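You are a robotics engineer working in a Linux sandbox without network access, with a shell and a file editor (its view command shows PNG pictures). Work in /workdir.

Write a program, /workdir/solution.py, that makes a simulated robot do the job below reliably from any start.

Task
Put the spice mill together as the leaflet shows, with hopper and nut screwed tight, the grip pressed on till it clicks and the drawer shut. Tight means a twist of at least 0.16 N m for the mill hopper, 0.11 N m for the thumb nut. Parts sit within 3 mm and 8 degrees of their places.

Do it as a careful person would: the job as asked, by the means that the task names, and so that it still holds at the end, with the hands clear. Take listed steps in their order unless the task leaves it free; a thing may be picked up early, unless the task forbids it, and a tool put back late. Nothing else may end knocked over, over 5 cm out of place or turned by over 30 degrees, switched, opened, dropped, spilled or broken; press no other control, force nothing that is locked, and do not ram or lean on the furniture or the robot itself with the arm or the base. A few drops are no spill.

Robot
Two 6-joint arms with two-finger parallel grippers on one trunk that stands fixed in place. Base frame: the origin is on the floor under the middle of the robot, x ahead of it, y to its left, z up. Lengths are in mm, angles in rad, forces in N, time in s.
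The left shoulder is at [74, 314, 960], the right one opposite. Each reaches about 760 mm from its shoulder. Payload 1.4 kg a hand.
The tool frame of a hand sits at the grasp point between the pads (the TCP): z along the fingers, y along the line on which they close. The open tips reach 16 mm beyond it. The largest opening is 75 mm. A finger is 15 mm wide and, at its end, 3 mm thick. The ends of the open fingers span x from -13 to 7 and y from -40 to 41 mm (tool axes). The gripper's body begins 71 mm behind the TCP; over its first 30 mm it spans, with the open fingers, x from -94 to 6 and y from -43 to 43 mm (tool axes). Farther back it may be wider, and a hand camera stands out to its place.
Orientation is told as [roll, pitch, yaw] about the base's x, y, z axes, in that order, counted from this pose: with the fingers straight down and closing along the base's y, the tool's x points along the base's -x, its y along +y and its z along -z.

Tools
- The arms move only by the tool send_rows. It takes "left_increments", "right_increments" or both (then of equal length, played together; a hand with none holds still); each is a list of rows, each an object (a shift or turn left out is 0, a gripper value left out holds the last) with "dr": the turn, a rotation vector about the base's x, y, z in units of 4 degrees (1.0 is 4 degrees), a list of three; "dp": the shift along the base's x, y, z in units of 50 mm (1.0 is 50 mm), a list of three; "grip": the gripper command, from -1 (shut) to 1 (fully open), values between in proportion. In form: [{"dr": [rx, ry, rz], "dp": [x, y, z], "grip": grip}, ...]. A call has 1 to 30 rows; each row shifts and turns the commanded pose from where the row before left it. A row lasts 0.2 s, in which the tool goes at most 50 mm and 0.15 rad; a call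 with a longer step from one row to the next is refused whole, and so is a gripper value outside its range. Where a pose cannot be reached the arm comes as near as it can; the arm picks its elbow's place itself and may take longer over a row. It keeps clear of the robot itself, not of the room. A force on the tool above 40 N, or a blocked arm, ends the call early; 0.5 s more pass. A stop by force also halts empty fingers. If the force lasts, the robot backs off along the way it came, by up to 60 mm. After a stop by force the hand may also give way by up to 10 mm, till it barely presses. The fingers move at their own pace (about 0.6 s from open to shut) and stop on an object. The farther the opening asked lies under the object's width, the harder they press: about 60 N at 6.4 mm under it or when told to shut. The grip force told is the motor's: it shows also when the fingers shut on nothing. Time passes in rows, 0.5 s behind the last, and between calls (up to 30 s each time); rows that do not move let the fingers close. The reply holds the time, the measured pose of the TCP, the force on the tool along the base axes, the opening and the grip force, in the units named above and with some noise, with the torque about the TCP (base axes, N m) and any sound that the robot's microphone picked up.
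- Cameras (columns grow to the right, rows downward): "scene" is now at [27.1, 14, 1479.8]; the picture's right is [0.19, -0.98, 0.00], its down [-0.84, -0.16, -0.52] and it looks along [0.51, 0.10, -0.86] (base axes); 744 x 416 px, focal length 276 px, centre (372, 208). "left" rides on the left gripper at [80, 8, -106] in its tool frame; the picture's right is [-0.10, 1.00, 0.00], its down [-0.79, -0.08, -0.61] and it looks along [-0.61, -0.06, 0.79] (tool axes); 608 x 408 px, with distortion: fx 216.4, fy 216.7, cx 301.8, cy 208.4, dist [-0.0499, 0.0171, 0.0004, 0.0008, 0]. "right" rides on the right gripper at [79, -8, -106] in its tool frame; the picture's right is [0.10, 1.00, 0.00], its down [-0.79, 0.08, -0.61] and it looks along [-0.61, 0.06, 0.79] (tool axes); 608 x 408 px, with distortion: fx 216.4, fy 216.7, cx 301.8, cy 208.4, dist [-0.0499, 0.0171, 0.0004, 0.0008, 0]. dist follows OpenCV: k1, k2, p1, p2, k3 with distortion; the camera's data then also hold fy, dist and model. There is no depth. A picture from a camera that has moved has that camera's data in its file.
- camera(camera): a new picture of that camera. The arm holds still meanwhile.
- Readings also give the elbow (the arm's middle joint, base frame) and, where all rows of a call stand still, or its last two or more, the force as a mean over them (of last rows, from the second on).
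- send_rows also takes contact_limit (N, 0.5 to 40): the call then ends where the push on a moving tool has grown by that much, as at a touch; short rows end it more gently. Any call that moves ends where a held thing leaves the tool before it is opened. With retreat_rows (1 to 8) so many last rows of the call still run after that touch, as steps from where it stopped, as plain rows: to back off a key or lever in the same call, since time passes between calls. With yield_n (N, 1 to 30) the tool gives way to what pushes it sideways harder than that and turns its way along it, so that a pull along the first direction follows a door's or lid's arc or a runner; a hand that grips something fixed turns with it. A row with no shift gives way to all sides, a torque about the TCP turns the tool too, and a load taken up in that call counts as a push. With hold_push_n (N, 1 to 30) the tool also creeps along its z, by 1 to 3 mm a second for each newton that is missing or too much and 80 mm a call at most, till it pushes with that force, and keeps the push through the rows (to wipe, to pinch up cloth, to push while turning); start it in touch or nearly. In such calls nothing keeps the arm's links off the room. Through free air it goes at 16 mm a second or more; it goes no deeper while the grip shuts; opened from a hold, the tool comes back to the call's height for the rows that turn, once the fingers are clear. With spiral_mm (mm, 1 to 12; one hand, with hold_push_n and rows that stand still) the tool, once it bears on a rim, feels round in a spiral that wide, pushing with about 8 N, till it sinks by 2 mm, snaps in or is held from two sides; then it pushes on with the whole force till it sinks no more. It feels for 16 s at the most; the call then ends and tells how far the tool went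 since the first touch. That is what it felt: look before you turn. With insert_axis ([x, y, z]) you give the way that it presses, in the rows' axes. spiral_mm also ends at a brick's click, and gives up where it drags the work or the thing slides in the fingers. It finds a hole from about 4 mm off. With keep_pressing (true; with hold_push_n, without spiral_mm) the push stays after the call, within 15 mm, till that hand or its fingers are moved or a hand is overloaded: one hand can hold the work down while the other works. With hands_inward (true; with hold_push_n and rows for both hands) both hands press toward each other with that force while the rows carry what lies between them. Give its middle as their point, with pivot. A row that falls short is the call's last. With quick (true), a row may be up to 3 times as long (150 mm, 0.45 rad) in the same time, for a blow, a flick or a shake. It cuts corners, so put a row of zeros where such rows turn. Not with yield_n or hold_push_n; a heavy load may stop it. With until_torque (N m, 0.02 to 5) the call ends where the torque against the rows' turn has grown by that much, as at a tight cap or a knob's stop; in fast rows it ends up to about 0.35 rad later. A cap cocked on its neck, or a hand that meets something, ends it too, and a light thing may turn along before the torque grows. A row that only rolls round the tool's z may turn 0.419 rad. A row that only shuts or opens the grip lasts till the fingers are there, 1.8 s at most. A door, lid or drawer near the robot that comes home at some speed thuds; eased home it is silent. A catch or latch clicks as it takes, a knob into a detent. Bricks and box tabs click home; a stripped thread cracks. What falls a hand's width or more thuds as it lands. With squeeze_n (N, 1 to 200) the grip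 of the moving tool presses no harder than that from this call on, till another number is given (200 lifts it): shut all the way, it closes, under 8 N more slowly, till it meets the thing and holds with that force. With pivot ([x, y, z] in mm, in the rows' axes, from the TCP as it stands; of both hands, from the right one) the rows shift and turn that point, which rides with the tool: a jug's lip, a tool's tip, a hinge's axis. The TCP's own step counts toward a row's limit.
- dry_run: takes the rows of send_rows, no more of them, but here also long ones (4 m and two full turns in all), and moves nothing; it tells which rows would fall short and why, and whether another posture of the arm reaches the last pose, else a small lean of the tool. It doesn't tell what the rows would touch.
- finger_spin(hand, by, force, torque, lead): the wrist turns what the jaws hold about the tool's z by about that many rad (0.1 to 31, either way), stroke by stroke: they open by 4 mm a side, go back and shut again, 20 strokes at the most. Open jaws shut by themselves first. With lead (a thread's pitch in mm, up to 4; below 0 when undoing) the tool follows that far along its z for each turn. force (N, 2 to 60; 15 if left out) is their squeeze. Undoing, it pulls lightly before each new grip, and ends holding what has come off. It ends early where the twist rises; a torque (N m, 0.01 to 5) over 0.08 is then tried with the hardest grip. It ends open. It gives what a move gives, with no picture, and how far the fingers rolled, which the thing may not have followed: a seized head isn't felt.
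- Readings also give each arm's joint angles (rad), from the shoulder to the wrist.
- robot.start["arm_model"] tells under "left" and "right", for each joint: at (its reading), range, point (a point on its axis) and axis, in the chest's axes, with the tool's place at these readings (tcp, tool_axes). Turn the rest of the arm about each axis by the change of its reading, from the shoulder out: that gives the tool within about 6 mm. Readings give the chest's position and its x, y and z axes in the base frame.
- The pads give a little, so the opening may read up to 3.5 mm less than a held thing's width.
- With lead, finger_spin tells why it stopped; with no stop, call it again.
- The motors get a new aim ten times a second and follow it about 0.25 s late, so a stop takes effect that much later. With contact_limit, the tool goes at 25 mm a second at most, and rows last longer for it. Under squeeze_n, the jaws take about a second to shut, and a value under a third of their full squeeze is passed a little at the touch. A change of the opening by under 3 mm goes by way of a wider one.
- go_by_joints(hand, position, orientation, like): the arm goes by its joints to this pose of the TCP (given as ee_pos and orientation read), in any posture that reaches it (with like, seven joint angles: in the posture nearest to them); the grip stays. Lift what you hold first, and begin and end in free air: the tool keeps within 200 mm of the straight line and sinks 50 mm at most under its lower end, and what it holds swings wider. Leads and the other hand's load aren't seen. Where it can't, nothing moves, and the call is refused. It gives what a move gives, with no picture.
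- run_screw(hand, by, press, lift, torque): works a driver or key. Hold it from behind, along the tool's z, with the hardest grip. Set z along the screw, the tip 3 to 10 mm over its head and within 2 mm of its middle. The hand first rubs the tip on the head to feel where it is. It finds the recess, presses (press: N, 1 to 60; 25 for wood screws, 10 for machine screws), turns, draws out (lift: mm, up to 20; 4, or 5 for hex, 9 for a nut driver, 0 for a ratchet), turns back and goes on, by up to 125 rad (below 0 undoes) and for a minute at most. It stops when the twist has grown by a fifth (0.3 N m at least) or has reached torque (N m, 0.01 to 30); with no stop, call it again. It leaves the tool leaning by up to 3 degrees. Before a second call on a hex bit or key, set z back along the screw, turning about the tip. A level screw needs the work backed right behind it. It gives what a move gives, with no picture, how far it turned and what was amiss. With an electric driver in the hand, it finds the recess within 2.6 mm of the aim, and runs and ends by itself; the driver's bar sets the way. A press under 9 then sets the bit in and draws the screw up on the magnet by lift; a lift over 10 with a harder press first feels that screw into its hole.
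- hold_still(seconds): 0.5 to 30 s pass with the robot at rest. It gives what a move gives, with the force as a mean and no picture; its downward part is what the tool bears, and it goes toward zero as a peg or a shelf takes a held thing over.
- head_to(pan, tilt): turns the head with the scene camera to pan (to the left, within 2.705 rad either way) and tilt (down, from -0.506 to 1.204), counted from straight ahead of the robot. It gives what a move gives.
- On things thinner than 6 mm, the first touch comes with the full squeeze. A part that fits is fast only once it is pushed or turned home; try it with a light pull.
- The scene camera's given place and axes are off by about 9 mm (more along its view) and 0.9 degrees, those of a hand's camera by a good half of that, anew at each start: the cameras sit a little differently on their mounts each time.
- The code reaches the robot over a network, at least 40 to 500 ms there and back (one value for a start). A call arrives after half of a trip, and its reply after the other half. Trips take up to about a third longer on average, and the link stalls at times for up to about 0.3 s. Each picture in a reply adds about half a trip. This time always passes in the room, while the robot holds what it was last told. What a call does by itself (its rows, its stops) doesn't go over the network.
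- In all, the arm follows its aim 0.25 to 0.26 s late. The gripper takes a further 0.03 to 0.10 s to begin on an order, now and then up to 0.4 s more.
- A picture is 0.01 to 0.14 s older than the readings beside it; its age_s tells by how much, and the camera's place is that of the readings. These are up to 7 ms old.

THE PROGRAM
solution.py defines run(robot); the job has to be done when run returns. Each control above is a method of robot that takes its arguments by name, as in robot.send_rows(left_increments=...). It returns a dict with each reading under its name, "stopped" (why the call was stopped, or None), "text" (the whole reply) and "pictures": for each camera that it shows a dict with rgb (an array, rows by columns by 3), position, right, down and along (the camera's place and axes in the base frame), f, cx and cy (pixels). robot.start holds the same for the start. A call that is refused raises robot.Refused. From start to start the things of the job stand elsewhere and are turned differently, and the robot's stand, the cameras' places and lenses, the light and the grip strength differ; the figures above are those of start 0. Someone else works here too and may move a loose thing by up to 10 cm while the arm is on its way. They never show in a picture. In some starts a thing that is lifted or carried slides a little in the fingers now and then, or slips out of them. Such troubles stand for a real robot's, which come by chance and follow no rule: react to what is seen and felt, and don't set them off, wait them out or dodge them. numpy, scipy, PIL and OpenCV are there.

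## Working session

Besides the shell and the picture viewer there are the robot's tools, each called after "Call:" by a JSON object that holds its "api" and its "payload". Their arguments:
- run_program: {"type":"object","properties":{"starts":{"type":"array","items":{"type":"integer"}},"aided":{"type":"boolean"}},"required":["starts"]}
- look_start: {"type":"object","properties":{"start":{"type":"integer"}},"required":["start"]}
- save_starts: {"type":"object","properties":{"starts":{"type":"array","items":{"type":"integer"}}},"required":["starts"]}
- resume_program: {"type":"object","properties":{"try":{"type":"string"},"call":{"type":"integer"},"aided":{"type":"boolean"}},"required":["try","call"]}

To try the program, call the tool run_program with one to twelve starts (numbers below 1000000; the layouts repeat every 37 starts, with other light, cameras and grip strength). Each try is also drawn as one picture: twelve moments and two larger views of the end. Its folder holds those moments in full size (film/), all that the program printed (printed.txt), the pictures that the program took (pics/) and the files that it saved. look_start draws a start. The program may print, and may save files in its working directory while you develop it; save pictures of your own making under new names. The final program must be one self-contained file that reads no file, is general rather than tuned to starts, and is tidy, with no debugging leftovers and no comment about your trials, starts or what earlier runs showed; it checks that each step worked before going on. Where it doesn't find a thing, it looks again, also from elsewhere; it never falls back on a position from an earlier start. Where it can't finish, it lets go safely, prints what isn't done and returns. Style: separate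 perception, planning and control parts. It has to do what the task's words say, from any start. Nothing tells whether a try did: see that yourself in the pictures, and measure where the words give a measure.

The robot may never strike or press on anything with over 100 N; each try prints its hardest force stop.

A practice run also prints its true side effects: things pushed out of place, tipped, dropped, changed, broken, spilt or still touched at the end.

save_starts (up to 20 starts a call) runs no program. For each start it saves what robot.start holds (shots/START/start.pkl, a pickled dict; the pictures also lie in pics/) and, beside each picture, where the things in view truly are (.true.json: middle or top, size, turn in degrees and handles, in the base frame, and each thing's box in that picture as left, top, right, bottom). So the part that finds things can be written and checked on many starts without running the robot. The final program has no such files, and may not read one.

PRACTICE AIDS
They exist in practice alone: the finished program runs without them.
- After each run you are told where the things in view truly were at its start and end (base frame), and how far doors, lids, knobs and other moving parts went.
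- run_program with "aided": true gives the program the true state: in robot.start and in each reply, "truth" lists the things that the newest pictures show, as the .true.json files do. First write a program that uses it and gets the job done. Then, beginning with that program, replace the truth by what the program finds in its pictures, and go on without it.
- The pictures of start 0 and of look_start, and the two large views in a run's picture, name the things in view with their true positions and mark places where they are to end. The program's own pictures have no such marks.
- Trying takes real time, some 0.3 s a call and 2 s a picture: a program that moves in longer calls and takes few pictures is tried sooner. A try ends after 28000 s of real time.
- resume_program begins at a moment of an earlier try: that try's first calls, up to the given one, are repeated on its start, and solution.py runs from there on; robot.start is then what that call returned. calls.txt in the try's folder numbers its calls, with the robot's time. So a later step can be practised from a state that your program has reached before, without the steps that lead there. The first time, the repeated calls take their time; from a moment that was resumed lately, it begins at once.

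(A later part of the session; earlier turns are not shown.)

```bash
cd /workdir; cat src/p3_perception.py
```

```text
# ======================================================================================
# Perception
# ======================================================================================

# Each material's colour relative to the board: log brightness, redness and blueness,
# then the spread of these three.
PALETTE = {
    CREAM: (-0.05, 0.00, 0.00, 0.20, 0.025, 0.030),
    SLATE: (-0.33, -0.015, 0.03, 0.20, 0.025, 0.030),
    BLACK: (-1.55, -0.01, 0.06, 0.36, 0.040, 0.055),
    REDWOOD: (-1.15, 0.50, -0.25, 0.33, 0.070, 0.075),
    BEECH: (-0.70, 0.22, -0.34, 0.33, 0.050, 0.085),
    BRASS: (-1.05, 0.26, -1.00, 0.45, 0.085, 0.300),
    RED: (-1.10, 0.95, -0.07, 0.30, 0.190, 0.060),
    IRON: (-1.00, 0.01, -0.015, 0.28, 0.028, 0.038),
    STEEL: (-0.55, 0.02, -0.01, 0.20, 0.032, 0.038),
}


def colour_features(rgb, white):
    logs = np.log(rgb / white + 0.03)
    return np.stack([logs.mean(-1), logs[..., 0] - logs[..., 1], logs[..., 2] - logs[..., 1]], -1)


def camera_frame(picture):
    axes = np.array([picture["right"], picture["down"], picture["along"]], float).T
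    return pose(picture["position"], Rotation.from_matrix(axes).as_matrix())


class View:
    """A picture, the pose it was taken from, and the parts of the robot that stand in it."""

    def __init__(self, picture):
        self.rgb = np.asarray(picture["rgb"], np.float32)
        self.given = self.frame = camera_frame(picture)
        self.focal = np.array([picture["f"], picture.get("fy", picture["f"])])
        self.centre = np.array([picture["cx"], picture["cy"]])
        self.lens = np.array(picture.get("dist", np.zeros(5)), float)
        self.own_hand, self.balls = [], np.zeros((0, 4))
        self.white = self.likeness = self.plain = None

    def seen_from(self, frame):
        other = copy.copy(self)
        other.frame = frame
        return other

    def project(self, points):
        """Pixels of points in the camera's frame."""
        x, y = np.moveaxis(points[..., :2] / np.maximum(points[..., 2:], 1e-3), -1, 0)
        k1, k2, p1, p2, _ = self.lens
        r = x * x + y * y
        gain = 1 + r * (k1 + k2 * r)
        return self.centre + self.focal * np.stack([x * gain + 2 * p1 * x * y + p2 * (r + 2 * x * x),
                                                    y * gain + 2 * p2 * x * y + p1 * (r + 2 * y * y)], -1)

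    def rays(self, pixels):
        matrix = np.array([[self.focal[0], 0, self.centre[0]], [0, self.focal[1], self.centre[1]], Z])
        flat = cv2.undistortPoints(pixels.reshape(-1, 1, 2).astype(float), matrix, self.lens)[:, 0]
        return unit(np.c_[flat, np.ones(len(flat))])

    def inside(self, pixels, border=3):
        return ((pixels > border) & (pixels < np.array(self.rgb.shape[1::-1]) - 1 - border)).all(-1)

    def cast(self, things, rays):
        back = inv(self.frame)
        return cast([(shape, back @ frame) for shape, frame in things] + self.own_hand, rays)

    def open_to(self, points, others):
        """Which points, in the camera's frame, are in the picture with nothing before them."""
        seen = self.inside(self.project(points))
        rays, ranges = unit(points[seen]), norm(points[seen], axis=-1)
        clear = self.cast(others, rays)[0] > ranges
        for *centre, radius in self.balls:
            along = rays @ centre
            clear &= (np.dot(centre, centre) - along ** 2 > radius ** 2) | (along < 0) | (along > ranges)
        seen[seen] = clear
        return seen

    def free_for(self, shape, points, others):
        """Which points are open to view and not before something of this shape's colours."""
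        flat = points.reshape(-1, 3)
        behind = np.isin(self.cast(others, unit(flat))[2], shape.materials)
        return (self.open_to(flat, others) & ~behind).reshape(points.shape[:-1])

    @staticmethod
    def sample(image, pixels, method=cv2.INTER_LINEAR):
        grid = pixels.astype(np.float32).reshape(len(pixels), -1, 2)
        values = cv2.remap(image, grid, None, method, borderMode=cv2.BORDER_REPLICATE)
        return values.reshape(pixels.shape[:-1] + image.shape[2:])

    def balance(self, board, usual=None):
        """Takes the board as white, and rates every pixel's likeness to each material."""
        grid = np.mgrid[-160:161:10, -310:311:10, 0:1].reshape(3, -1).T
        points = apply(inv(self.frame) @ board, grid)
        pixels = self.project(points[self.open_to(points, [])])
        self.white = usual
        if len(pixels) > 150 or usual is None:
            colours = self.sample(self.rgb, pixels) if len(pixels) else self.rgb.reshape(-1, 3)
            ranked = colours[np.argsort(colours.sum(1))]
            self.white = np.median(ranked[len(ranked) * 6 // 10:], axis=0)
        features = colour_features(cv2.GaussianBlur(self.rgb, (0, 0), 0.6), self.white)
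        odds = np.full((len(PALETTE) + 1,) + features.shape[:2], 0.3, np.float32)
        for material, row in PALETTE.items():
            mean, spread = np.float32(row).reshape(2, 3)
            odds[material] = (1 + (((features - mean) / spread) ** 2).sum(-1) / 5) ** -4 / spread.prod()
        self.likeness = like = odds / odds.max(0)
        like[BLACK], like[IRON] = np.maximum(like[[BLACK, IRON]], 0.45 * like[[IRON, BLACK]])
        like[BRASS] = np.maximum(like[BRASS], 0.35 * like[BEECH])
        self.plain = like[[CREAM, SLATE, STEEL]].max(0)


def spread(shift, turn, axes=np.eye(3), lever=(0, 0, 0)):
    """Covariance of a step: shifts and turns along these axes, the turns about a point that
    lies `lever` short of the thing's middle."""
    mixing = np.kron(np.eye(2), axes)
    mixing[:3, 3:] = np.cross(axes.T, lever).T
    return mixing * np.r_[shift * np.ones(3), turn * np.ones(3)] ** 2 @ mixing.T


def outline(view, shape, frame, others):
    """Visible edge points of a thing: places in the camera's frame, pixels, normals in the
    picture, and the materials on both sides."""
    relative = inv(view.frame) @ frame
    pixel = norm(apply(relative, shape.middle)) / view.focal[0]
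    spacing = max(2.5 * pixel, shape.radius / 25)
    edges = [edge for solid in shape.solids for edge in solid.edges(inv(relative)[:3, 3], spacing)]
    points = apply(relative, np.vstack([edge[0] for edge in edges]))
    tangents = np.vstack([edge[1] for edge in edges]) @ relative[:3, :3].T
    things = [(shape, frame)] + others
    seen = view.open_to(points - 0.4 * unit(points), things)
    points, pixels = points[seen], view.project(points[seen])
    if not len(points):
        return points, pixels, pixels, np.zeros((2, 0), int)
    normals = unit(view.project(points + 0.1 * tangents[seen]) - pixels)[:, ::-1] * [1, -1]
    sides = view.cast(things, view.rays(np.vstack([pixels - 0.8 * normals, pixels + 0.8 * normals])))
    depth, facing, material, owner = (side.reshape(2, len(points), -1).squeeze(-1) if side.ndim == 1
                                      else side.reshape(2, -1, 3) for side in sides)
    depth = np.minimum(depth, 1e6)
    real = ((material[0] != material[1]) | ((facing[0] * facing[1]).sum(1) < 0.8)
            | (abs(depth[0] - depth[1]) > 4 + 3 * pixel)) & (owner == 0).any(0)
    real &= ~((owner > 0) & (depth < norm(points, axis=1) + 1)).any(0)
    real &= (owner[0] == owner[1]) | (material[0] != material[1])
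    return points[real], pixels[real], normals[real], material[:, real]


def edge_peaks(view, pixels, normals, materials, reach):
    """Along each normal: where the picture has edges, and how well each suits the materials."""
    steps = np.arange(-reach - 3, reach + 3.01, 0.5)
    line = pixels[:, None] + steps[:, None] * normals[:, None]
    aside = normals[:, None, ::-1] * [1, -1]
    profile = sum(view.sample(view.rgb, line + k * aside, cv2.INTER_CUBIC) for k in (-1, 0, 1)) / 3
    profile = ndimage.gaussian_filter1d(profile, 1.0, axis=1)
    slope = norm(profile[:, 2:] - profile[:, :-2], axis=2) / np.sqrt(3)
    before, here, after = slope[:, 3:-5], slope[:, 4:-4], slope[:, 5:-3]
    strength = (here / (0.04 * profile[:, 5:-5].mean(2) + 2.5)) ** 2
    weight = np.where((here > before) & (here >= after), strength / (1 + strength), 0)
    weight *= np.minimum(1, 2 * here / (here.max(1, keepdims=True) + 1e-6))
    width, height = np.array(view.rgb.shape[1::-1]) - 1
    columns, rows = np.moveaxis(np.clip(line.round().astype(int), 0, [width, height]), -1, 0)
    for material, part in zip(materials, (np.s_[:, 1:-9], np.s_[:, 9:-1])):
        like = view.likeness[material[:, None], rows, columns][part]
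        weight *= np.where(material[:, None] == UNKNOWN, 1, 0.3 + 0.7 * like)
    finer = 0.25 * (before - after) / np.minimum(before - 2 * here + after, -1e-6)
    return steps[5:-5] + np.clip(finer, -0.5, 0.5), weight


@dataclass
class Fit:
    """A thing's pose; `support` is the share of its edges that the pictures bear out."""
    frame: np.ndarray
    support: float = 0.0
    information: np.ndarray = None
    score: float = 0.0
    floor: float = None
    play: float = 0.0
    odds: float = 1.0


def refine(sights, frame, covariance, widths=(3, 2, 1.3, 0.9, 0.8), floor=None):
    """Draws a pose onto the edges in the pictures.  `sights` are (view, shape, other things);
    the pose keeps to its prior covariance and, if given, stays standing on the floor height."""
    start, prior, body = frame, np.linalg.inv(covariance + 1e-9 * np.eye(6)), sights[0][1]
    support, information = 0.0, np.zeros((6, 6))
    for width in widths:
        middle, found = apply(frame, body.middle), []
        for view, shape, others in sights:
            points, pixels, normals, materials = outline(view, shape, frame, others)
            if len(points):
                slope = np.stack([((view.project(points + 0.01 * axis) - pixels) * normals).sum(1)
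                                  for axis in view.frame[:3, :3]], 1) / 0.01
                found.append((np.c_[slope, np.cross(apply(view.frame, points) - middle, slope)],
                              *edge_peaks(view, pixels, normals, materials, int(2.5 * width + 1.5))))
        if sum(len(rows) for rows, _, _ in found) < 8:
            return Fit(frame, 0.0, np.zeros((6, 6)))
        rows, offsets, weights = (np.vstack(column) for column in zip(*found))
        held, pull = prior.copy(), -prior @ step_between(start, frame, apply(start, body.middle))
        if floor is not None:
            held[2, 2] += 0.5
            pull[2] += 0.5 * (floor - apply(frame, body.corners)[:, 2].min())
        step = np.zeros(6)
        for _ in range(6):
            near = weights * np.exp(-0.5 * ((offsets - (rows @ step)[:, None]) / width) ** 2)
            total = near.sum(1) + 1e-9
            trust = total / (total + 0.12)
            weighted = rows.T * trust / (3 * width ** 2)
            information = weighted @ rows
            step = np.linalg.solve(information + held, weighted @ ((near * offsets).sum(1) / total) + pull)
        frame, support = stepped(frame, step, middle), trust.mean()
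    return Fit(frame, support, information)


class Window:
    """A small upright picture cut out around a point, to be matched with drawings of a thing."""
    HALF, SLIDE = 20, 13

    def __init__(self, view, shape, point, others, slide=SLIDE):
        self.view, self.shape, self.slide = view, shape, slide
        self.point = apply(inv(view.frame), point)
        self.cell = shape.radius / (self.HALF - 3)
        axes = rot(swing(Z, unit(self.point)))
        down, right = np.mgrid[-self.HALF - slide:self.HALF + slide + 1,
                               -self.HALF - slide:self.HALF + slide + 1] * self.cell
        self.grid = self.point + right[..., None] * axes[:, 0] + down[..., None] * axes[:, 1]
        pixels = view.project(self.grid)
        self.like = {m: view.sample(view.likeness[m], pixels) for m in shape.materials}
        self.clear = view.free_for(shape, self.grid, others).astype(np.float32)
        foreign = 1 - view.sample(view.plain, pixels)
        self.any = np.max([*self.like.values(), 0.5 * foreign], axis=0) * self.clear

    def match(self, frame):
        """Overlap of the thing's drawing with its colours, and the pose slid to the best one."""
        size, inner = 2 * self.HALF + 1, slice(self.slide, self.slide + 2 * self.HALF + 1)
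        drawn = cast([(self.shape, inv(self.view.frame) @ frame)],
                     unit(self.grid[inner, inner].reshape(-1, 3)))[2].reshape(size, size)
        body = (drawn > 0).astype(np.float32)
        band = cv2.dilate(body, np.ones((7, 7), np.uint8)) - body

        def summed(image, mask):
            return cv2.matchTemplate(image, mask.astype(np.float32), cv2.TM_CCORR)

        inside = sum(summed(like * self.clear, drawn == m) for m, like in self.like.items())
        area = 0.8 * summed(self.clear, body) + 0.2 * body.sum()
        shares = inside / (area + summed(self.any, band) + 1)
        row, column = np.unravel_index(shares.argmax(), shares.shape)
        ray = unit(self.view.frame[:3, :3] @ self.grid[row + self.HALF, column + self.HALF])
        return shares[row, column], ray


def overlap(view, shape, frame, others, slide=1):
    """How well the picture's colours bear out a thing at this pose."""
    return max(Window(view, shape, apply(frame, shape.middle), others, slide).match(frame)[0], 0)


def rated(fit, view, shape, others):
    """The fit with its score, in which edges and colours count alike.  Bare steel has so little
    colour that its edges count for more."""
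    share = 0.2 if shape.colour == STEEL else 0.5
    fit.score = fit.odds * fit.support ** (1 - share) * overlap(view, shape, fit.frame, others) ** share
    return fit


def right_way_up(view, part, fit, others):
    """A tube has the same outline both ways up, so its inner edges have to decide."""
    if part not in (ring, hopper):
        return fit
    reverse = refine([(view, part.shape, others)], fit.frame @ pose(2 * part.shape.middle, about(0, np.pi)),
                     spread(1, 0.01), (2, 1.3, 0.9, 0.8))
    return replace(fit, frame=reverse.frame) if reverse.support > max(fit.support + 0.045, 0.6) else fit


def standing(shape, rotation, eye, ray, floor):
    """The pose with this rotation that stands on the floor and has its middle on the ray."""
    height = floor + ((shape.middle - shape.corners) @ rotation[2]).max()
    return pose(eye + ray * (height - eye[2]) / min(ray[2], -0.05) - rotation @ shape.middle, rotation)


def board_edge(board, point):
    """How far a point lies outside the board's nearest edge, and that edge's outward direction."""
    local = apply(inv(board), point)[:2]
    beyond = abs(local) - BOARD.high[:2]
    axis = beyond.argmax()
    return beyond[axis], board[:3, axis] * np.sign(local[axis])


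def ways_to_lie(part, board, point):
    """Rotations in which a part may lie here: with the floor, the play in its tilt, and odds."""
    beyond, outward = board_edge(board, point)
    yaws = np.arange(24) * np.pi / 12
    upright = [np.eye(3)] if part.is_round else list(about(2, yaws))
    floor = BOARD_TOP if beyond < 0 else TABLE_TOP
    ways = [(rotation, floor, 0.004, 1.0) for rotation in upright]
    if part is spindle:
        in_block = norm((point - (board @ BLOCK_ON_BOARD)[:3, 3])[:2]) < 60
        ways = [(np.eye(3), floor + BLOCK_FLOOR, 0.03, 1.0 if in_block else 0.85)]
    for roll in part.rolls:
        headings = yaws[:1] if part.is_round and roll == HEAD else yaws[::2]
        ways += [(about(2, yaw) @ about(0, roll), floor, 0.04, 0.9) for yaw in headings]
    if -8 < beyond < part.shape.radius and part is not spindle:
        tilts = (0.2, 0.45, 0.75) + part.rolls[:part.is_round] if part is not drawer else (0.18,)
        ways += [(rot(tilt * np.cross(Z, outward)) @ rotation, TABLE_TOP, 0.12, 0.96)
                 for tilt in tilts for rotation in upright]
        ways += [(rotation, TABLE_TOP + BOARD_TOP - floor, 0.004, 0.98) for rotation in upright]
    return ways


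def blobs(view, shape, region, others, count):
    """Places in a region (frame, lowest and highest x and y) where the thing's main colour
    gathers in about the thing's size."""
    frame, low, high = region
    cell, height = max(3.0, shape.radius / 8), shape.middle[2] - 3
    grid = np.mgrid[low[0]:high[0]:cell, low[1]:high[1]:cell, height:height + 1][..., 0]
    grid = apply(frame, np.moveaxis(grid, 0, -1))
    points = apply(inv(view.frame), grid)
    clear, pixels = view.free_for(shape, points, others), view.project(points)
    like = view.sample(view.likeness[shape.colour], pixels) * clear
    size = 0.4 * np.prod(shape.high - shape.low) ** (1 / 3) / cell
    gathered = ndimage.gaussian_filter(like, size) - ndimage.gaussian_filter(like, 2.5 * size)
    peaks = (gathered == ndimage.maximum_filter(gathered, int(2 * size) + 1)) & clear
    peaks &= gathered > max(0.03, 0.2 * gathered.max())
    return grid[peaks][np.argsort(-gathered[peaks])[:count]]


def rest_on_floor(view, shape, guess, others):
    """Draws a guess at how a thing lies onto the picture, and scores it."""
    fit = refine([(view, shape, others)], guess.frame, spread(6, (guess.play, guess.play, 0.2)),
                 floor=guess.floor)
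    fit.floor, fit.play, fit.odds = guess.floor, guess.play, guess.odds
    return rated(fit, view, shape, others)


def detect(view, shape, ways, region, others, count):
    """Searches a region for a thing; `ways(point)` says how it may lie there."""
    eye, guesses = view.frame[:3, 3], []
    for point in blobs(view, shape, region, others, count):
        window, ray, here = Window(view, shape, point, others), unit(point - eye), []
        for rotation, floor, play, odds in ways(point):
            value, slid = window.match(standing(shape, rotation, eye, ray, floor))
            here.append(Fit(standing(shape, rotation, eye, slid, floor), score=value * odds,
                            floor=floor, play=play, odds=odds))
        here.sort(key=lambda guess: -guess.score)
        guesses += here[:5] + [guess for guess in here[5:] if guess.odds == 1][:1]
    least = 0.72 * max((guess.score for guess in guesses), default=0)
    return [rest_on_floor(view, shape, guess, others) for guess in guesses if guess.score > least]


def visibility(view, shape, frame, others):
    """The share of a thing that is open to view."""
    return view.open_to(apply(inv(view.frame) @ frame, shape.skin(shape.radius / 2)), others).mean()


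def locate(views, shape, ways, region, others, count=4):
    """The pose of a thing that all these views bear out best."""
    found = [fit for view in views for fit in detect(view, shape, ways, region, others, count)
             if within(region, apply(fit.frame, shape.middle))]
    distinct = []
    for fit in sorted(found, key=lambda fit: -fit.score):
        if len(distinct) < 7 and not any(alike(shape, fit.frame, other.frame) for other in distinct):
            distinct.append(fit)
    return max((confirmed(views, shape, fit, others) for fit in distinct),
               key=lambda fit: fit.score, default=Fit(None))


def within(region, point):
    frame, low, high = region
    local = apply(inv(frame), point)[:2]
    return (local > low - 15).all() and (local < high + 15).all()


def alike(shape, a, b):
    middles = apply(np.array([a, b]), shape.middle[None])[:, 0]
    spin = 0 if len(shape.solids) == 1 else angle_between(a[:3, 0], b[:3, 0])
    return norm(middles[0] - middles[1]) < 6 and max(angle_between(a[:3, 2], b[:3, 2]), spin) < 0.15


def confirmed(views, shape, guess, others):
    """The guess as the best-placed view has it, with the mean score of all that can see it."""
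    middle = apply(guess.frame, shape.middle)
    weights = np.array([visibility(view, shape, guess.frame, others) ** 2 * view.focal[0]
                        / norm(middle - view.frame[:3, 3]) for view in views])
    order = [index for index in np.argsort(-weights)[:3] if weights[index] > 0.1]
    if not order:
        return Fit(None)
    best = rest_on_floor(views[order[0]], shape, guess, others)
    scores = [best.score]
    for view in (views[index] for index in order[1:]):
        fit = refine([(view, shape, others)], best.frame, spread(2, 0.02), (2, 1.3, 0.9))
        scores.append(best.odds * rated(fit, view, shape, others).score)
    best.score = np.average(scores, weights=weights[order])
    return best


def track(view, shape, frame, covariance, others, slide=Window.SLIDE):
    """Finds a thing whose pose is known to within a wide covariance."""
    middle, eye = apply(frame, shape.middle), view.frame[:3, 3]
    window = Window(view, shape, middle, others, slide)
    turns = np.linalg.cholesky(covariance[3:, 3:] + 1e-12 * np.eye(3)).T
    ray = unit(middle - eye)
    steps = [np.r_[ray * np.sqrt(ray @ covariance[:3, :3] @ ray), 0, 0, 0]]
    steps += [np.r_[0, 0, 0, turn] for turn in turns if norm(turn) > 0.03]
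    guesses = []
    for step in [np.zeros(6)] + [size * step for step in steps for size in (-1.3, 1.3)]:
        guess = stepped(frame, step, middle)
        value, slid = window.match(guess)
        guesses.append((value, shifted(guess, (slid - ray) * norm(middle + step[:3] - eye))))
    guesses.sort(key=lambda guess: -guess[0])
    fits = [refine([(view, shape, others)], guess, covariance, (4, 3, 3, 2, 1.3, 0.9, 0.8))
            for _, guess in guesses[:3]]
    return max((rated(fit, view, shape, others) for fit in fits), key=lambda fit: fit.score)


def best_of(view, shape, frames, priors, others, count=2):
    """Tries many poses as they are, and refines the best; `priors(frame)` is their covariance."""
    tried = [rated(refine([(view, shape, others)], frame, np.zeros((6, 6)), (1.5,)), view, shape, others)
             for frame in frames]
    tried.sort(key=lambda fit: -fit.score * fit.support)
    fits = [rated(refine([(view, shape, others)], fit.frame, priors(fit.frame), (2, 1.3, 0.9, 0.8)),
                  view, shape, others) for fit in tried[:count]]
    return max(fits, key=lambda fit: fit.score * fit.support)


def find_fingers(views, gaps, mount):
    """The pose of the fingers in the camera's frame, from pictures with several openings."""
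    cuff = [(Shape(box((-110, 20), (-80, 80), (-90, -41), BLACK)), np.eye(4))]
    sights = [(view.seen_from(mount), fingers(gap), cuff) for view, gap in zip(views, gaps)]
    for view, _, _ in sights:
        view.own_hand = []
    fit = refine(sights, np.eye(4), spread((4, 5, 6), 0.004), (7, 6, 5, 4, 3, 2, 1.5, 1, 0.8))
    return Sighting(sights[0][0], sights[0][1], fit)


class Sighting:
    """A fit as the camera has it, with the weight that it deserves in the calibration."""

    def __init__(self, view, shape, fit, wobble=(0.7, 0.002)):
        self.given, self.middle, self.support = view.given, shape.middle, fit.support
        self.seen = inv(view.frame) @ fit.frame
        axes = np.kron(np.eye(2), view.frame[:3, :3])
        sharp = axes.T @ fit.information @ axes
        blur = spread(*wobble, lever=apply(self.seen, shape.middle))
        values, vectors = np.linalg.eigh(sharp @ np.linalg.inv(np.eye(6) + blur @ sharp))
        self.root = np.sqrt(np.maximum(values, 0))[:, None] * vectors.T

    def misfit(self, expected):
        return self.root @ step_between(expected, self.seen, apply(self.seen, self.middle))


class Calibration:
    """Finds joint errors, camera mounts and the places of case and board that best explain
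    all sightings of them."""
    MOUNT, NECK, PLACE = [4, 5, 6] + [0.005] * 3, [7] * 3 + [0.012] * 3, [30, 30, 0.05]

    def __init__(self, arms, case, board):
        self.arms, self.first = arms, {"case": case, "board": board}
        self.places, self.head = dict(self.first), np.eye(4)
        self.sightings = []
        self.scale = np.concatenate([Kinematics.SPREAD, self.MOUNT] * 2 + [self.NECK] + [self.PLACE] * 2)
        self.values = np.zeros(len(self.scale))

    def add(self, camera, thing, sighting):
        self.sightings.append((camera, thing, sighting))

    def adopt(self, values):
        blocks = iter(np.split(values * self.scale, np.cumsum([10, 6, 10, 6, 6, 3])))
        for arm in self.arms.values():
            arm.errors, step = next(blocks), next(blocks)
            arm.mount = stepped(arm.given_mount, step, arm.given_mount[:3, 3])
        self.head = stepped(np.eye(4), next(blocks), np.zeros(3))
        for (thing, frame), (x, y, yaw) in zip(self.first.items(), blocks):
            self.places[thing] = shifted(frame, [x, y, 0]) @ spun(yaw)

    def camera(self, name, given):
        """Where a camera truly is."""
        if name not in self.arms:
            return given @ self.head
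        arm = self.arms[name]
        return arm.true_pose(given @ inv(arm.given_mount)) @ arm.mount

    def misfits(self, values):
        self.adopt(values)
        return np.concatenate([values] + [
            sighting.misfit(inv(self.arms[camera].mount) if thing == "fingers"
                            else inv(self.camera(camera, sighting.given)) @ self.places[thing])
            for camera, thing, sighting in self.sightings])

    def solve(self, rounds=3):
        """Gauss-Newton steps in which sightings that disagree with the rest count for less."""
        count = len(self.values)
        for index in range(rounds):
            misfits = self.misfits(self.values)
            slopes = np.array([self.misfits(self.values + 1e-4 * nudge) - misfits
                               for nudge in np.eye(count)]).T / 1e-4
            step, weights = np.zeros(count), np.ones(len(misfits))
            for _ in range(6):
                step = np.linalg.lstsq(slopes * weights[:, None], -misfits * weights, rcond=None)[0]
                left = ((misfits + slopes @ step)[count:].reshape(-1, 6) ** 2).sum(1)
                weights[count:] = np.repeat((1 + left / 15) ** -0.5, 6)
            self.values = self.values + step
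        return norm(self.misfits(self.values)[count:].reshape(-1, 6), axis=1)


def find_board(view):
    """The board is the bright rectangle of known size on the table."""
    cell = 4.0
    grid = np.moveaxis(np.mgrid[40:900:cell, -750:850:cell, BOARD_TOP:BOARD_TOP + 1][..., 0], 0, -1)
    bright = np.log(view.sample(view.rgb.mean(2), view.project(apply(inv(view.frame), grid))) + 10)
    slopes = np.array(np.gradient(ndimage.gaussian_filter(bright, 1.5)))
    slopes /= norm(slopes, axis=0) + 0.01
    offsets = np.moveaxis(np.mgrid[-100:101, -100:101, 0:1][..., 0], 0, -1) * cell
    best = (-np.inf, None)
    for yaw in np.radians(np.arange(-30, 31, 1.5)):
        inside = (abs(offsets @ about(2, yaw))[..., :2] < BOARD.high[:2]).all(-1).astype(float)
        votes = sum(cv2.filter2D(slope, -1, kernel, borderType=cv2.BORDER_CONSTANT)
                    for slope, kernel in zip(slopes, np.gradient(inside)))
        if votes.max() > best[0]:
            best = (votes.max(), pose(grid.reshape(-1, 3)[votes.argmax()], about(2, yaw)))
    view.balance(best[1])
    return refine([(view, BOARD, [])], best[1], spread(10, 0.015), (4, 3, 2, 1.3, 0.9))


def levelled(frame, height=BOARD_TOP):
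    return pose([*frame[:2, 3], height], about(2, heading(frame[:3, 0])))
```

```bash
cd /workdir; cat src/p1_math.py; cat dev/spy.py; cat dev/ed.py; cat build.py
```

```text
"""Assembles the spice mill in the order of its leaflet.

Lengths are in mm, angles in rad, poses are 4 x 4 matrices.  The file has these parts:
geometry, models, perception, planning, control and the job itself.
"""
import copy
import functools
import itertools
from dataclasses import dataclass, replace

import cv2
import numpy as np
from scipy import ndimage
from scipy.spatial import ConvexHull
from scipy.spatial.distance import cdist
from scipy.spatial.transform import Rotation
import sys; sys.path.insert(0, "/workdir/dev"); import spy; spy.G = globals()  #dev

# ======================================================================================
# Geometry
# ======================================================================================

X, Y, Z = np.eye(3)
norm = np.linalg.norm


def unit(v):
    v = np.asarray(v, float)
    return v / np.maximum(norm(v, axis=-1, keepdims=True), 1e-12)


def rot(vector):
    """Rotation matrix of a rotation vector."""
    return cv2.Rodrigues(np.array(vector, float))[0]


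def rotvec(matrix):
    return Rotation.from_matrix(matrix[:3, :3]).as_rotvec()


def about(axis, angles):
    """Rotation matrices about the x, y or z axis (0, 1 or 2), one for each angle."""
    i, j = (axis + 1) % 3, (axis + 2) % 3
    out = np.zeros(np.shape(angles) + (3, 3))
    out[..., axis, axis] = 1
    out[..., i, i] = out[..., j, j] = np.cos(angles)
    out[..., j, i] = np.sin(angles)
    out[..., i, j] = -out[..., j, i]
    return out


def pose(position=(0, 0, 0), rotation=np.eye(3)):
    out = np.zeros(np.broadcast_shapes(np.shape(position)[:-1], rotation.shape[:-2]) + (4, 4))
    out[..., :3, :3], out[..., :3, 3], out[..., 3, 3] = rotation, position, 1
    return out


def spun(angles):
    return pose(rotation=about(2, angles))


def inv(frame):
    return pose(-frame[:3, :3].T @ frame[:3, 3], frame[:3, :3].T)


def apply(frame, points):
    """Points taken out of a frame, or out of each of a stack of frames."""
    origin = frame[:3, 3] if frame.ndim == 2 else frame[..., None, :3, 3]
    return np.asarray(points, float) @ frame[..., :3, :3].swapaxes(-1, -2) + origin


def shifted(frame, shift):
    return pose(frame[..., :3, 3] + shift, frame[..., :3, :3])


def turned(frame, vector, centre):
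    """The frame turned by a rotation vector about a point."""
    turn = rot(vector)
    return pose(centre + turn @ (frame[:3, 3] - centre), turn @ frame[:3, :3])


def stepped(frame, step, centre):
    """The frame after a step: a shift and a turn about a point, as six numbers."""
    return shifted(turned(frame, step[3:], centre), step[:3])


def step_between(a, b, centre):
    """The step that takes frame a to frame b."""
    motion = b @ inv(a)
    return np.r_[apply(motion, centre) - centre, rotvec(motion)]


def aligned(frame, goal):
    """The frame moved onto the goal's origin and z axis with the least turn."""
    return pose(goal[:3, 3], rot(swing(frame[:3, 2], goal[:3, 2])) @ frame[:3, :3])


def revolved(frame, angles, centre):
    """The frame turned by each angle about the upright line through a point."""
    return pose(centre) @ spun(angles) @ shifted(frame, -centre)


def swing(a, b):
    """The shortest rotation vector that takes direction a to direction b."""
    axis = np.cross(a, b)
    if norm(axis) < 1e-9 and np.dot(a, b) < 0:
        return np.pi * unit(np.cross(a, X if abs(a[0]) < 0.9 else Y))
    return unit(axis) * np.arctan2(norm(axis), np.dot(a, b))


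def angle_between(a, b):
    return np.arctan2(norm(np.cross(a, b)), np.dot(a, b))


def heading(v):
    return np.arctan2(v[1], v[0])


def level(angle):
    """The horizontal unit vector with that heading."""
    return np.array([np.cos(angle), np.sin(angle), 0.0])


def wrap(angle, period=2 * np.pi):
    return (angle + period / 2) % period - period / 2


class Hull:
    """A convex solid, given by its corners."""

    def __init__(self, corners, material):
        self.corners, self.material = np.array(corners, float), material
        hull = ConvexHull(self.corners)
        self.planes = np.unique(hull.equations.round(6), axis=0)
        self.creases = []
        for i, others in enumerate(hull.neighbors):
            for j in others[others > i]:
                normals = hull.equations[[i, j], :3]
                if normals[0] @ normals[1] < 0.9999:
                    a, b = self.corners[np.intersect1d(hull.simplices[i], hull.simplices[j])]
                    self.creases.append((a, b, unit(normals.sum(0))))

    def placed(self, frame):
        return Hull(apply(frame, self.corners), self.material)

    def cast(self, eye, rays):
        """Distance and surface normal where each ray meets the solid."""
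        slope = rays @ self.planes[:, :3].T
        slope[slope == 0] = 1e-12
        t = -(self.planes[:, :3] @ eye + self.planes[:, 3]) / slope
        entries = np.where(slope < 0, t, -np.inf)
        near, far = entries.max(1), np.where(slope > 0, t, np.inf).min(1)
        return np.where((near < far) & (near > 0), near, np.inf), self.planes[entries.argmax(1), :3]

    def distance(self, points):
        return (points @ self.planes[:, :3].T + self.planes[:, 3]).max(1)

    def edges(self, eye, spacing):
        """Points on the edges, with their tangents and outward directions."""
        return [line_samples(a, b, out, spacing) for a, b, out in self.creases]


class Lathe:
    """A solid of revolution; its profile runs counter-clockwise through (radius, height)."""

    def __init__(self, profile, material, place=None):
        self.profile, self.material = np.array(profile, float), material
        self.place = np.eye(4) if place is None else place
        a, b = self.profile, np.roll(self.profile, -1, 0)
        normals = unit((b - a)[:, ::-1] * [1, -1])
        before = np.roll(normals, 1, 0)
        self.rings = [(p, unit(n + m), n, m) for p, n, m in zip(a, normals, before) if p[0] > 0]
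        real = a[:, 0] + b[:, 0] > 0
        self.a, self.b, self.normals = a[real], b[real], normals[real]
        around = np.array([level(t) for t in np.arange(16) * np.pi / 8])
        self.corners = apply(self.place, np.vstack([r * around + z * Z for r, z in a]))

    def placed(self, frame):
        return Lathe(self.profile, self.material, frame @ self.place)

    def cast(self, eye, rays):
        eye, rays = apply(inv(self.place), eye), rays @ self.place[:3, :3]
        (r0, z0), (r1, z1) = self.a.T, self.b.T
        flat = z0 == z1
        taper = (r1 - r0) / np.where(flat, 1, z1 - z0)
        radius, rise = r0 + taper * (eye[2] - z0), rays[:, 2:]
        across, toward = 1 - rise ** 2, rays[:, :2] @ eye[:2, None]
        qa, qb = across - (taper * rise) ** 2, toward - radius * taper * rise
        with np.errstate(all="ignore"):
            root = np.sqrt(qb ** 2 - qa * (eye[:2] @ eye[:2] - radius ** 2))
            t = np.stack([(-qb - root) / qa, (-qb + root) / qa])
            height = eye[2] + t * rise
            t = np.where((height - z0) * (height - z1) < 0, t, np.inf)
            t = np.where(t > 0, t, np.inf).min(0)
            plane = (z0[flat] - eye[2]) / rise
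            reach = eye[:2] @ eye[:2] + plane * (2 * toward + plane * across)
            on_ring = (reach - r0[flat] ** 2) * (reach - r1[flat] ** 2) < 0
            t[:, flat] = np.where(on_ring & (plane > 0), plane, np.inf)
        near, normal = t.min(1), self.normals[t.argmin(1)]
        radial = unit(eye[:2] + rays[:, :2] * np.minimum(near, 1e6)[:, None])
        return near, np.c_[radial * normal[:, :1], normal[:, 1]] @ self.place[:3, :3].T

    def distance(self, points):
        points = apply(inv(self.place), points)
        flat = np.c_[np.hypot(points[:, 0], points[:, 1]), points[:, 2]][:, None] - self.a
        along = self.b - self.a
        share = np.clip((flat * along).sum(2) / (along ** 2).sum(1), 0, 1)
        gaps = norm(flat - share[..., None] * along, axis=2).min(1)
        with np.errstate(all="ignore"):
            crossing = flat[..., 1] / along[:, 1]
            crossed = (crossing >= 0) & (crossing < 1) & (crossing * along[:, 0] > flat[..., 0])
        return np.where(crossed.sum(1) % 2, -gaps, gaps)

    def edges(self, eye, spacing):
        eye, found = apply(inv(self.place), eye), []
        for (r, z), out, _, _ in self.rings:
            count = max(10, int(2 * np.pi * r / spacing))
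            t = (np.arange(count) + 0.5) * 2 * np.pi / count
            radial = np.c_[np.cos(t), np.sin(t), 0 * t]
            found.append((r * radial + z * Z, np.cross(Z, radial), out[0] * radial + out[1] * Z))
        for a, b, n in zip(self.a, self.b, self.normals):
            cosine = (n @ a - n[1] * eye[2]) / (n[0] * norm(eye[:2]) + 1e-9)
            if n[0] > 0.05 and abs(cosine) < 1:
                for side in (-1, 1):
                    radial = level(heading(eye) + side * np.arccos(cosine))
                    found.append(line_samples(a[0] * radial + a[1] * Z, b[0] * radial + b[1] * Z,
                                              n[0] * radial + n[1] * Z, spacing))
        turn = self.place[:3, :3].T
        return [(apply(self.place, p), t @ turn, n @ turn) for p, t, n in found]


def line_samples(a, b, outward, spacing):
    count = int(norm(b - a) / spacing + 0.5)
    steps = (np.arange(count)[:, None] + 0.5) / max(count, 1)
    return a + steps * (b - a), np.tile(unit(b - a), (count, 1)), np.tile(outward, (count, 1))


def box(xs, ys, zs, material):
    return Hull(list(itertools.product(xs, ys, zs)), material)


class Shape:
    """A rigid thing made of solids."""

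    def __init__(self, *solids):
        self.solids = solids
        self.balls = []
        for solid in solids:
            middle = (solid.corners.min(0) + solid.corners.max(0)) / 2
            self.balls.append((middle, 1.02 * norm(solid.corners - middle, axis=1).max()))
        self.corners = np.vstack([solid.corners for solid in solids])
        self.low, self.high = self.corners.min(0), self.corners.max(0)
        self.middle = (self.low + self.high) / 2
        self.radius = norm(self.corners - self.middle, axis=1).max()
        bulk = np.bincount([solid.material for solid in solids],
                           [np.ptp(solid.corners, axis=0).prod() for solid in solids])
        self.materials, self.colour = np.flatnonzero(bulk), bulk.argmax()

    def distance(self, points, within):
        """How far the points lie outside; exact only where that is less than `within`."""
        out = np.full(len(points), np.inf)
        within = np.broadcast_to(within, out.shape)

        def close_to(corners, among):
            for axis in (2, 1, 0):
                values, margin = points[among, axis], within[among]
                among = among[(values > corners[:, axis].min() - margin)
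                              & (values < corners[:, axis].max() + margin)]
            return among

        around = close_to(self.corners, np.arange(len(points)))
        for solid in self.solids if len(around) else ():
            near = close_to(solid.corners, around)
            out[near] = np.minimum(out[near], solid.distance(points[near]))
        return out

    @functools.cache
    def skin(self, spacing):
        """Points spread over the edges of the solids, about one to a cube of this size."""
        points = np.vstack([edge[0] for solid in self.solids
                            for edge in solid.edges(1e4 * X, spacing / 2)] + [self.corners])
        points = points[np.argsort(-norm(points - self.middle, axis=1))]
        return points[np.unique((points / spacing).round(), axis=0, return_index=True)[1]]


def cast(things, rays):
    """Shoots rays from the origin at (shape, pose) pairs: distance, normal, material, thing."""
    depth, normals = np.full(len(rays), np.inf), np.zeros((len(rays), 3))
    material, owner = np.zeros(len(rays), int), np.full(len(rays), -1)
    for index, (shape, frame) in enumerate(things):
        eye, local = inv(frame)[:3, 3], rays @ frame[:3, :3]
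        for solid, (middle, radius) in zip(shape.solids, shape.balls):
            to_ball = middle - eye
            near = np.flatnonzero(to_ball @ to_ball - (local @ to_ball) ** 2 < radius ** 2)
            if len(near):
                t, normal = solid.cast(eye, local[near])
                hit = t < depth[near]
                near = near[hit]
                depth[near], normals[near] = t[hit], normal[hit] @ frame[:3, :3].T
                material[near], owner[near] = solid.material, index
    return depth, normals, material, owner
"""development logging only"""
import numpy as np,pickle,time,cv2
G=None;job=None;truth={};n=0;now=0;calls=0;last=None;LOG=[]
np.set_printoptions(precision=2,suppress=True,linewidth=200)
NM={'drawer':'spice drawer','ring burr':'ring burr','spindle':'burr spindle','hopper':'mill hopper','cover':'hopper cover','collar':'thrust collar','crank':'mill crank','thumb nut':'thumb nut','grip':'crank grip'}
def log(t,level=1):
    s='%4.0fs c%d #%d %s'%(now,calls,n-1,t)
    open('log.txt','a').write('%d %s\n'%(level,s))
def note(r):
    for t in r.get('truth') or []: truth[t['name']]=dict(t,pic=n)
def reply(body,r):
    global now,calls
    now=r['time'];calls+=1
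    if r['stopped'] and 'torque' not in r['stopped'] or r.get('heard'): log('STOP %s heard %s'%(r['stopped'],r.get('heard')))
    with open('calls.pkl','ab') as f: pickle.dump(dict(t=now,c=calls,**{h:dict(cmd=a.command,pose=a.read_pose,F=a.reading('ft_force'),M=a.reading('torque'),gap=a.gap,part=a.part and a.part.name) for h,a in body.arms.items()}),f)
    if now>LIMIT: abort('time')
LIMIT=1400;SETBACKS=5;aborted=False;setbacks=0
def abort(why):
    global aborted
    if not aborted: aborted=True;log('ABORT '+why);raise G['Impasse']('development limit: '+why)
def setback(s):
    global setbacks
    setbacks+=1;log('SETBACK %s'%s)
    if setbacks>=SETBACKS: abort('setbacks')
def picture(body,cam,r):
    global n,last,calls
    note(r);n+=1;calls+=1;last=r['pictures'][cam]
def view(body,cam,v):
    W=job.world
    d=dict(pic=last,cam=cam,frame=v.frame,balls=v.balls,white=v.white,gap=body.arms[cam].gap if cam!='scene' else None,truth=dict(truth),
      board=W.board,case=W.case,table=None,turn=W.crank_turn,loose={p.name:(f.frame,f.floor,f.play) for p,f in W.loose.items()},mounted={p.name:f for p,f in W.mounted.items()},
      arms={h:dict(pose=a.pose,mount=a.kin.mount,errors=a.kin.errors,given=a.kin.given_mount,base=a.kin.given_base,part=a.part and a.part.name,grasp=a.grasp,gap=a.gap) for h,a in body.arms.items()})
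    pickle.dump(d,open('view_%03d.pkl'%(n-1),'wb'))
def tw(W):
    T=truth.get('spice mill case')
    if T is None: return None
    return W.case@G['inv'](G['pose'](np.r_[T['centre'][:2],752],G['about'](2,np.radians(T['yaw'])))@G['pose']([0,5,0]))
def versus(W,p,F):
    t=truth.get(NM[p.name]);M=tw(W)
    if t is None or M is None: return ''
    e=G['apply'](F,p.shape.middle)-G['apply'](M,t['centre'])
    y='' if p.is_round else ' dyaw %.1f'%G['wrap'](np.degrees(G['heading'](F[:3,0])-G['heading'](M[:3,0]))-t['yaw'],360)
    return ' |true%s err %s tilt %s%s'%('' if t['pic']==n-1 else '(old)',e.round(1),t['tilt'],y)
def tilt(F): return np.degrees(np.arccos(np.clip(F[2,2],-1,1)))
def calibrated(body,W,mis):
    T=truth.get('spice mill case');log('calibrated max misfit %.1f mean %.1f case %s'%(mis.max(),mis.mean(),W.case[:3,3].round(1))+(' err %s'%(G['apply'](W.case,G['CASE'].middle)-T['centre']).round(1) if T else ''))
def found(W,p,f,tag):
    if f.frame is None: log('%s %s NONE'%(tag,p.name));return
    log('%s %s %.2f (%.2f) at %s tilt %.0f'%(tag,p.name,f.score,f.support,G['apply'](f.frame,p.shape.middle).round(),tilt(f.frame))+versus(W,p,f.frame))
def move(m):
    T=m.start@m.grasp.frame
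    log('MOVE %s %s %s hold %s pitch %.0f>%.0f gap %.0f cost %.1f to %s'%(m.part.name,m.arm,'mount' if m.mounts else 'ASIDE',m.grasp.hold.point,np.degrees(np.arctan2(-T[2,0],-T[2,2])),np.degrees(m.grasp.pitch),m.grasp.gap,m.cost,m.end[:3,3].round()))
def picked(W,a,miss): log('picked gap %.1f miss %s'%(a.gap,miss.round(1)))
def rel(a,A,B,p):
    c=a.pose[:3,1];h=G['unit'](np.cross(c,[0,0,1]));X=np.array([h,c,np.cross(h,c)]);s=G['step_between'](A,B,G['apply'](A,p.shape.middle))
    return '%s %s'%((X@s[:3]).round(1),np.degrees(X@s[3:]).round(1))
def held(W,a,E,f,s):
    p=a.part;log('held %.2f %s; wide %.2f %s'%(f.score,rel(a,E,f.frame,p),s.score,rel(a,E,s.frame,p))+versus(W,p,f.frame)+' own tilt %.1f'%tilt(f.frame))
def mill(W,a,f):
    s=G['step_between'](W.case,f.frame,G['apply'](W.case,[0,0,130]));log('mill %.2f %s %s'%(f.support,s[:3].round(1),np.degrees(s[3:]).round(2)))
def verified(W,p,f,off,t):
    T=truth.get(NM[p.name]);s=''
    if T: s=' |true foot %.1f (seat %.1f) tilt %s'%(T['foot_top_z'][0]-752,p.seat[2,3],T['tilt'])
    log('VERIFY %s %.2f off %s tilt %.1f'%(p.name,f.score,off.round(1),np.degrees(t))+s)
def crank(W,case,f):
    F=G['inv'](case)@f.frame;T=truth.get('mill crank');C=truth.get('spice mill case')
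    log('crank seen %.2f (%.2f) turn %.1f pin %s'%(f.score,f.support,np.degrees(G['heading'](F[:3,0])),G['apply'](F,[70,0,0]).round(1))+(' |true %.0f'%G['wrap'](T['yaw']-C['yaw'],360) if T and C else ''))
def end(j): import resource;log('END cpu %.0f rss %.0f'%(time.process_time(),resource.getrusage(resource.RUSAGE_SELF).ru_maxrss/1e3))
P1,P2,P3,P4,P5,P6=['/workdir/src/'+n for n in('p1_math.py','p2_models.py','p3_perception.py','p4_planning.py','p5_control.py','p6_job.py')]
def sub(path,a,b,count=1):
    s=open(path).read()
    assert a in s,(path,a[:60])
    open(path,'w').write(s.replace(a,b,count))
def cut(path,start,end,new):
    s=open(path).read();i=s.index(start);j=s.index(end,i) if end else len(s)
    open(path,'w').write(s[:i]+new+s[j:])
import glob,sys,re
def text(final=False,upto=99):
    out=''
    for f in sorted(glob.glob('/workdir/src/p[0-9]_*.py')):
        if int(f.split('/')[-1][1])<=upto: out+=open(f).read()
    if final: out=''.join(l for l in out.splitlines(True) if not l.rstrip().endswith('#dev'))
    return out
if __name__=='__main__':
    open('/workdir/dev/lib.py','w').write(text())
    if len(sys.argv)>1: open('/workdir/solution.py','w').write(text(sys.argv[1]=='final'))
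```

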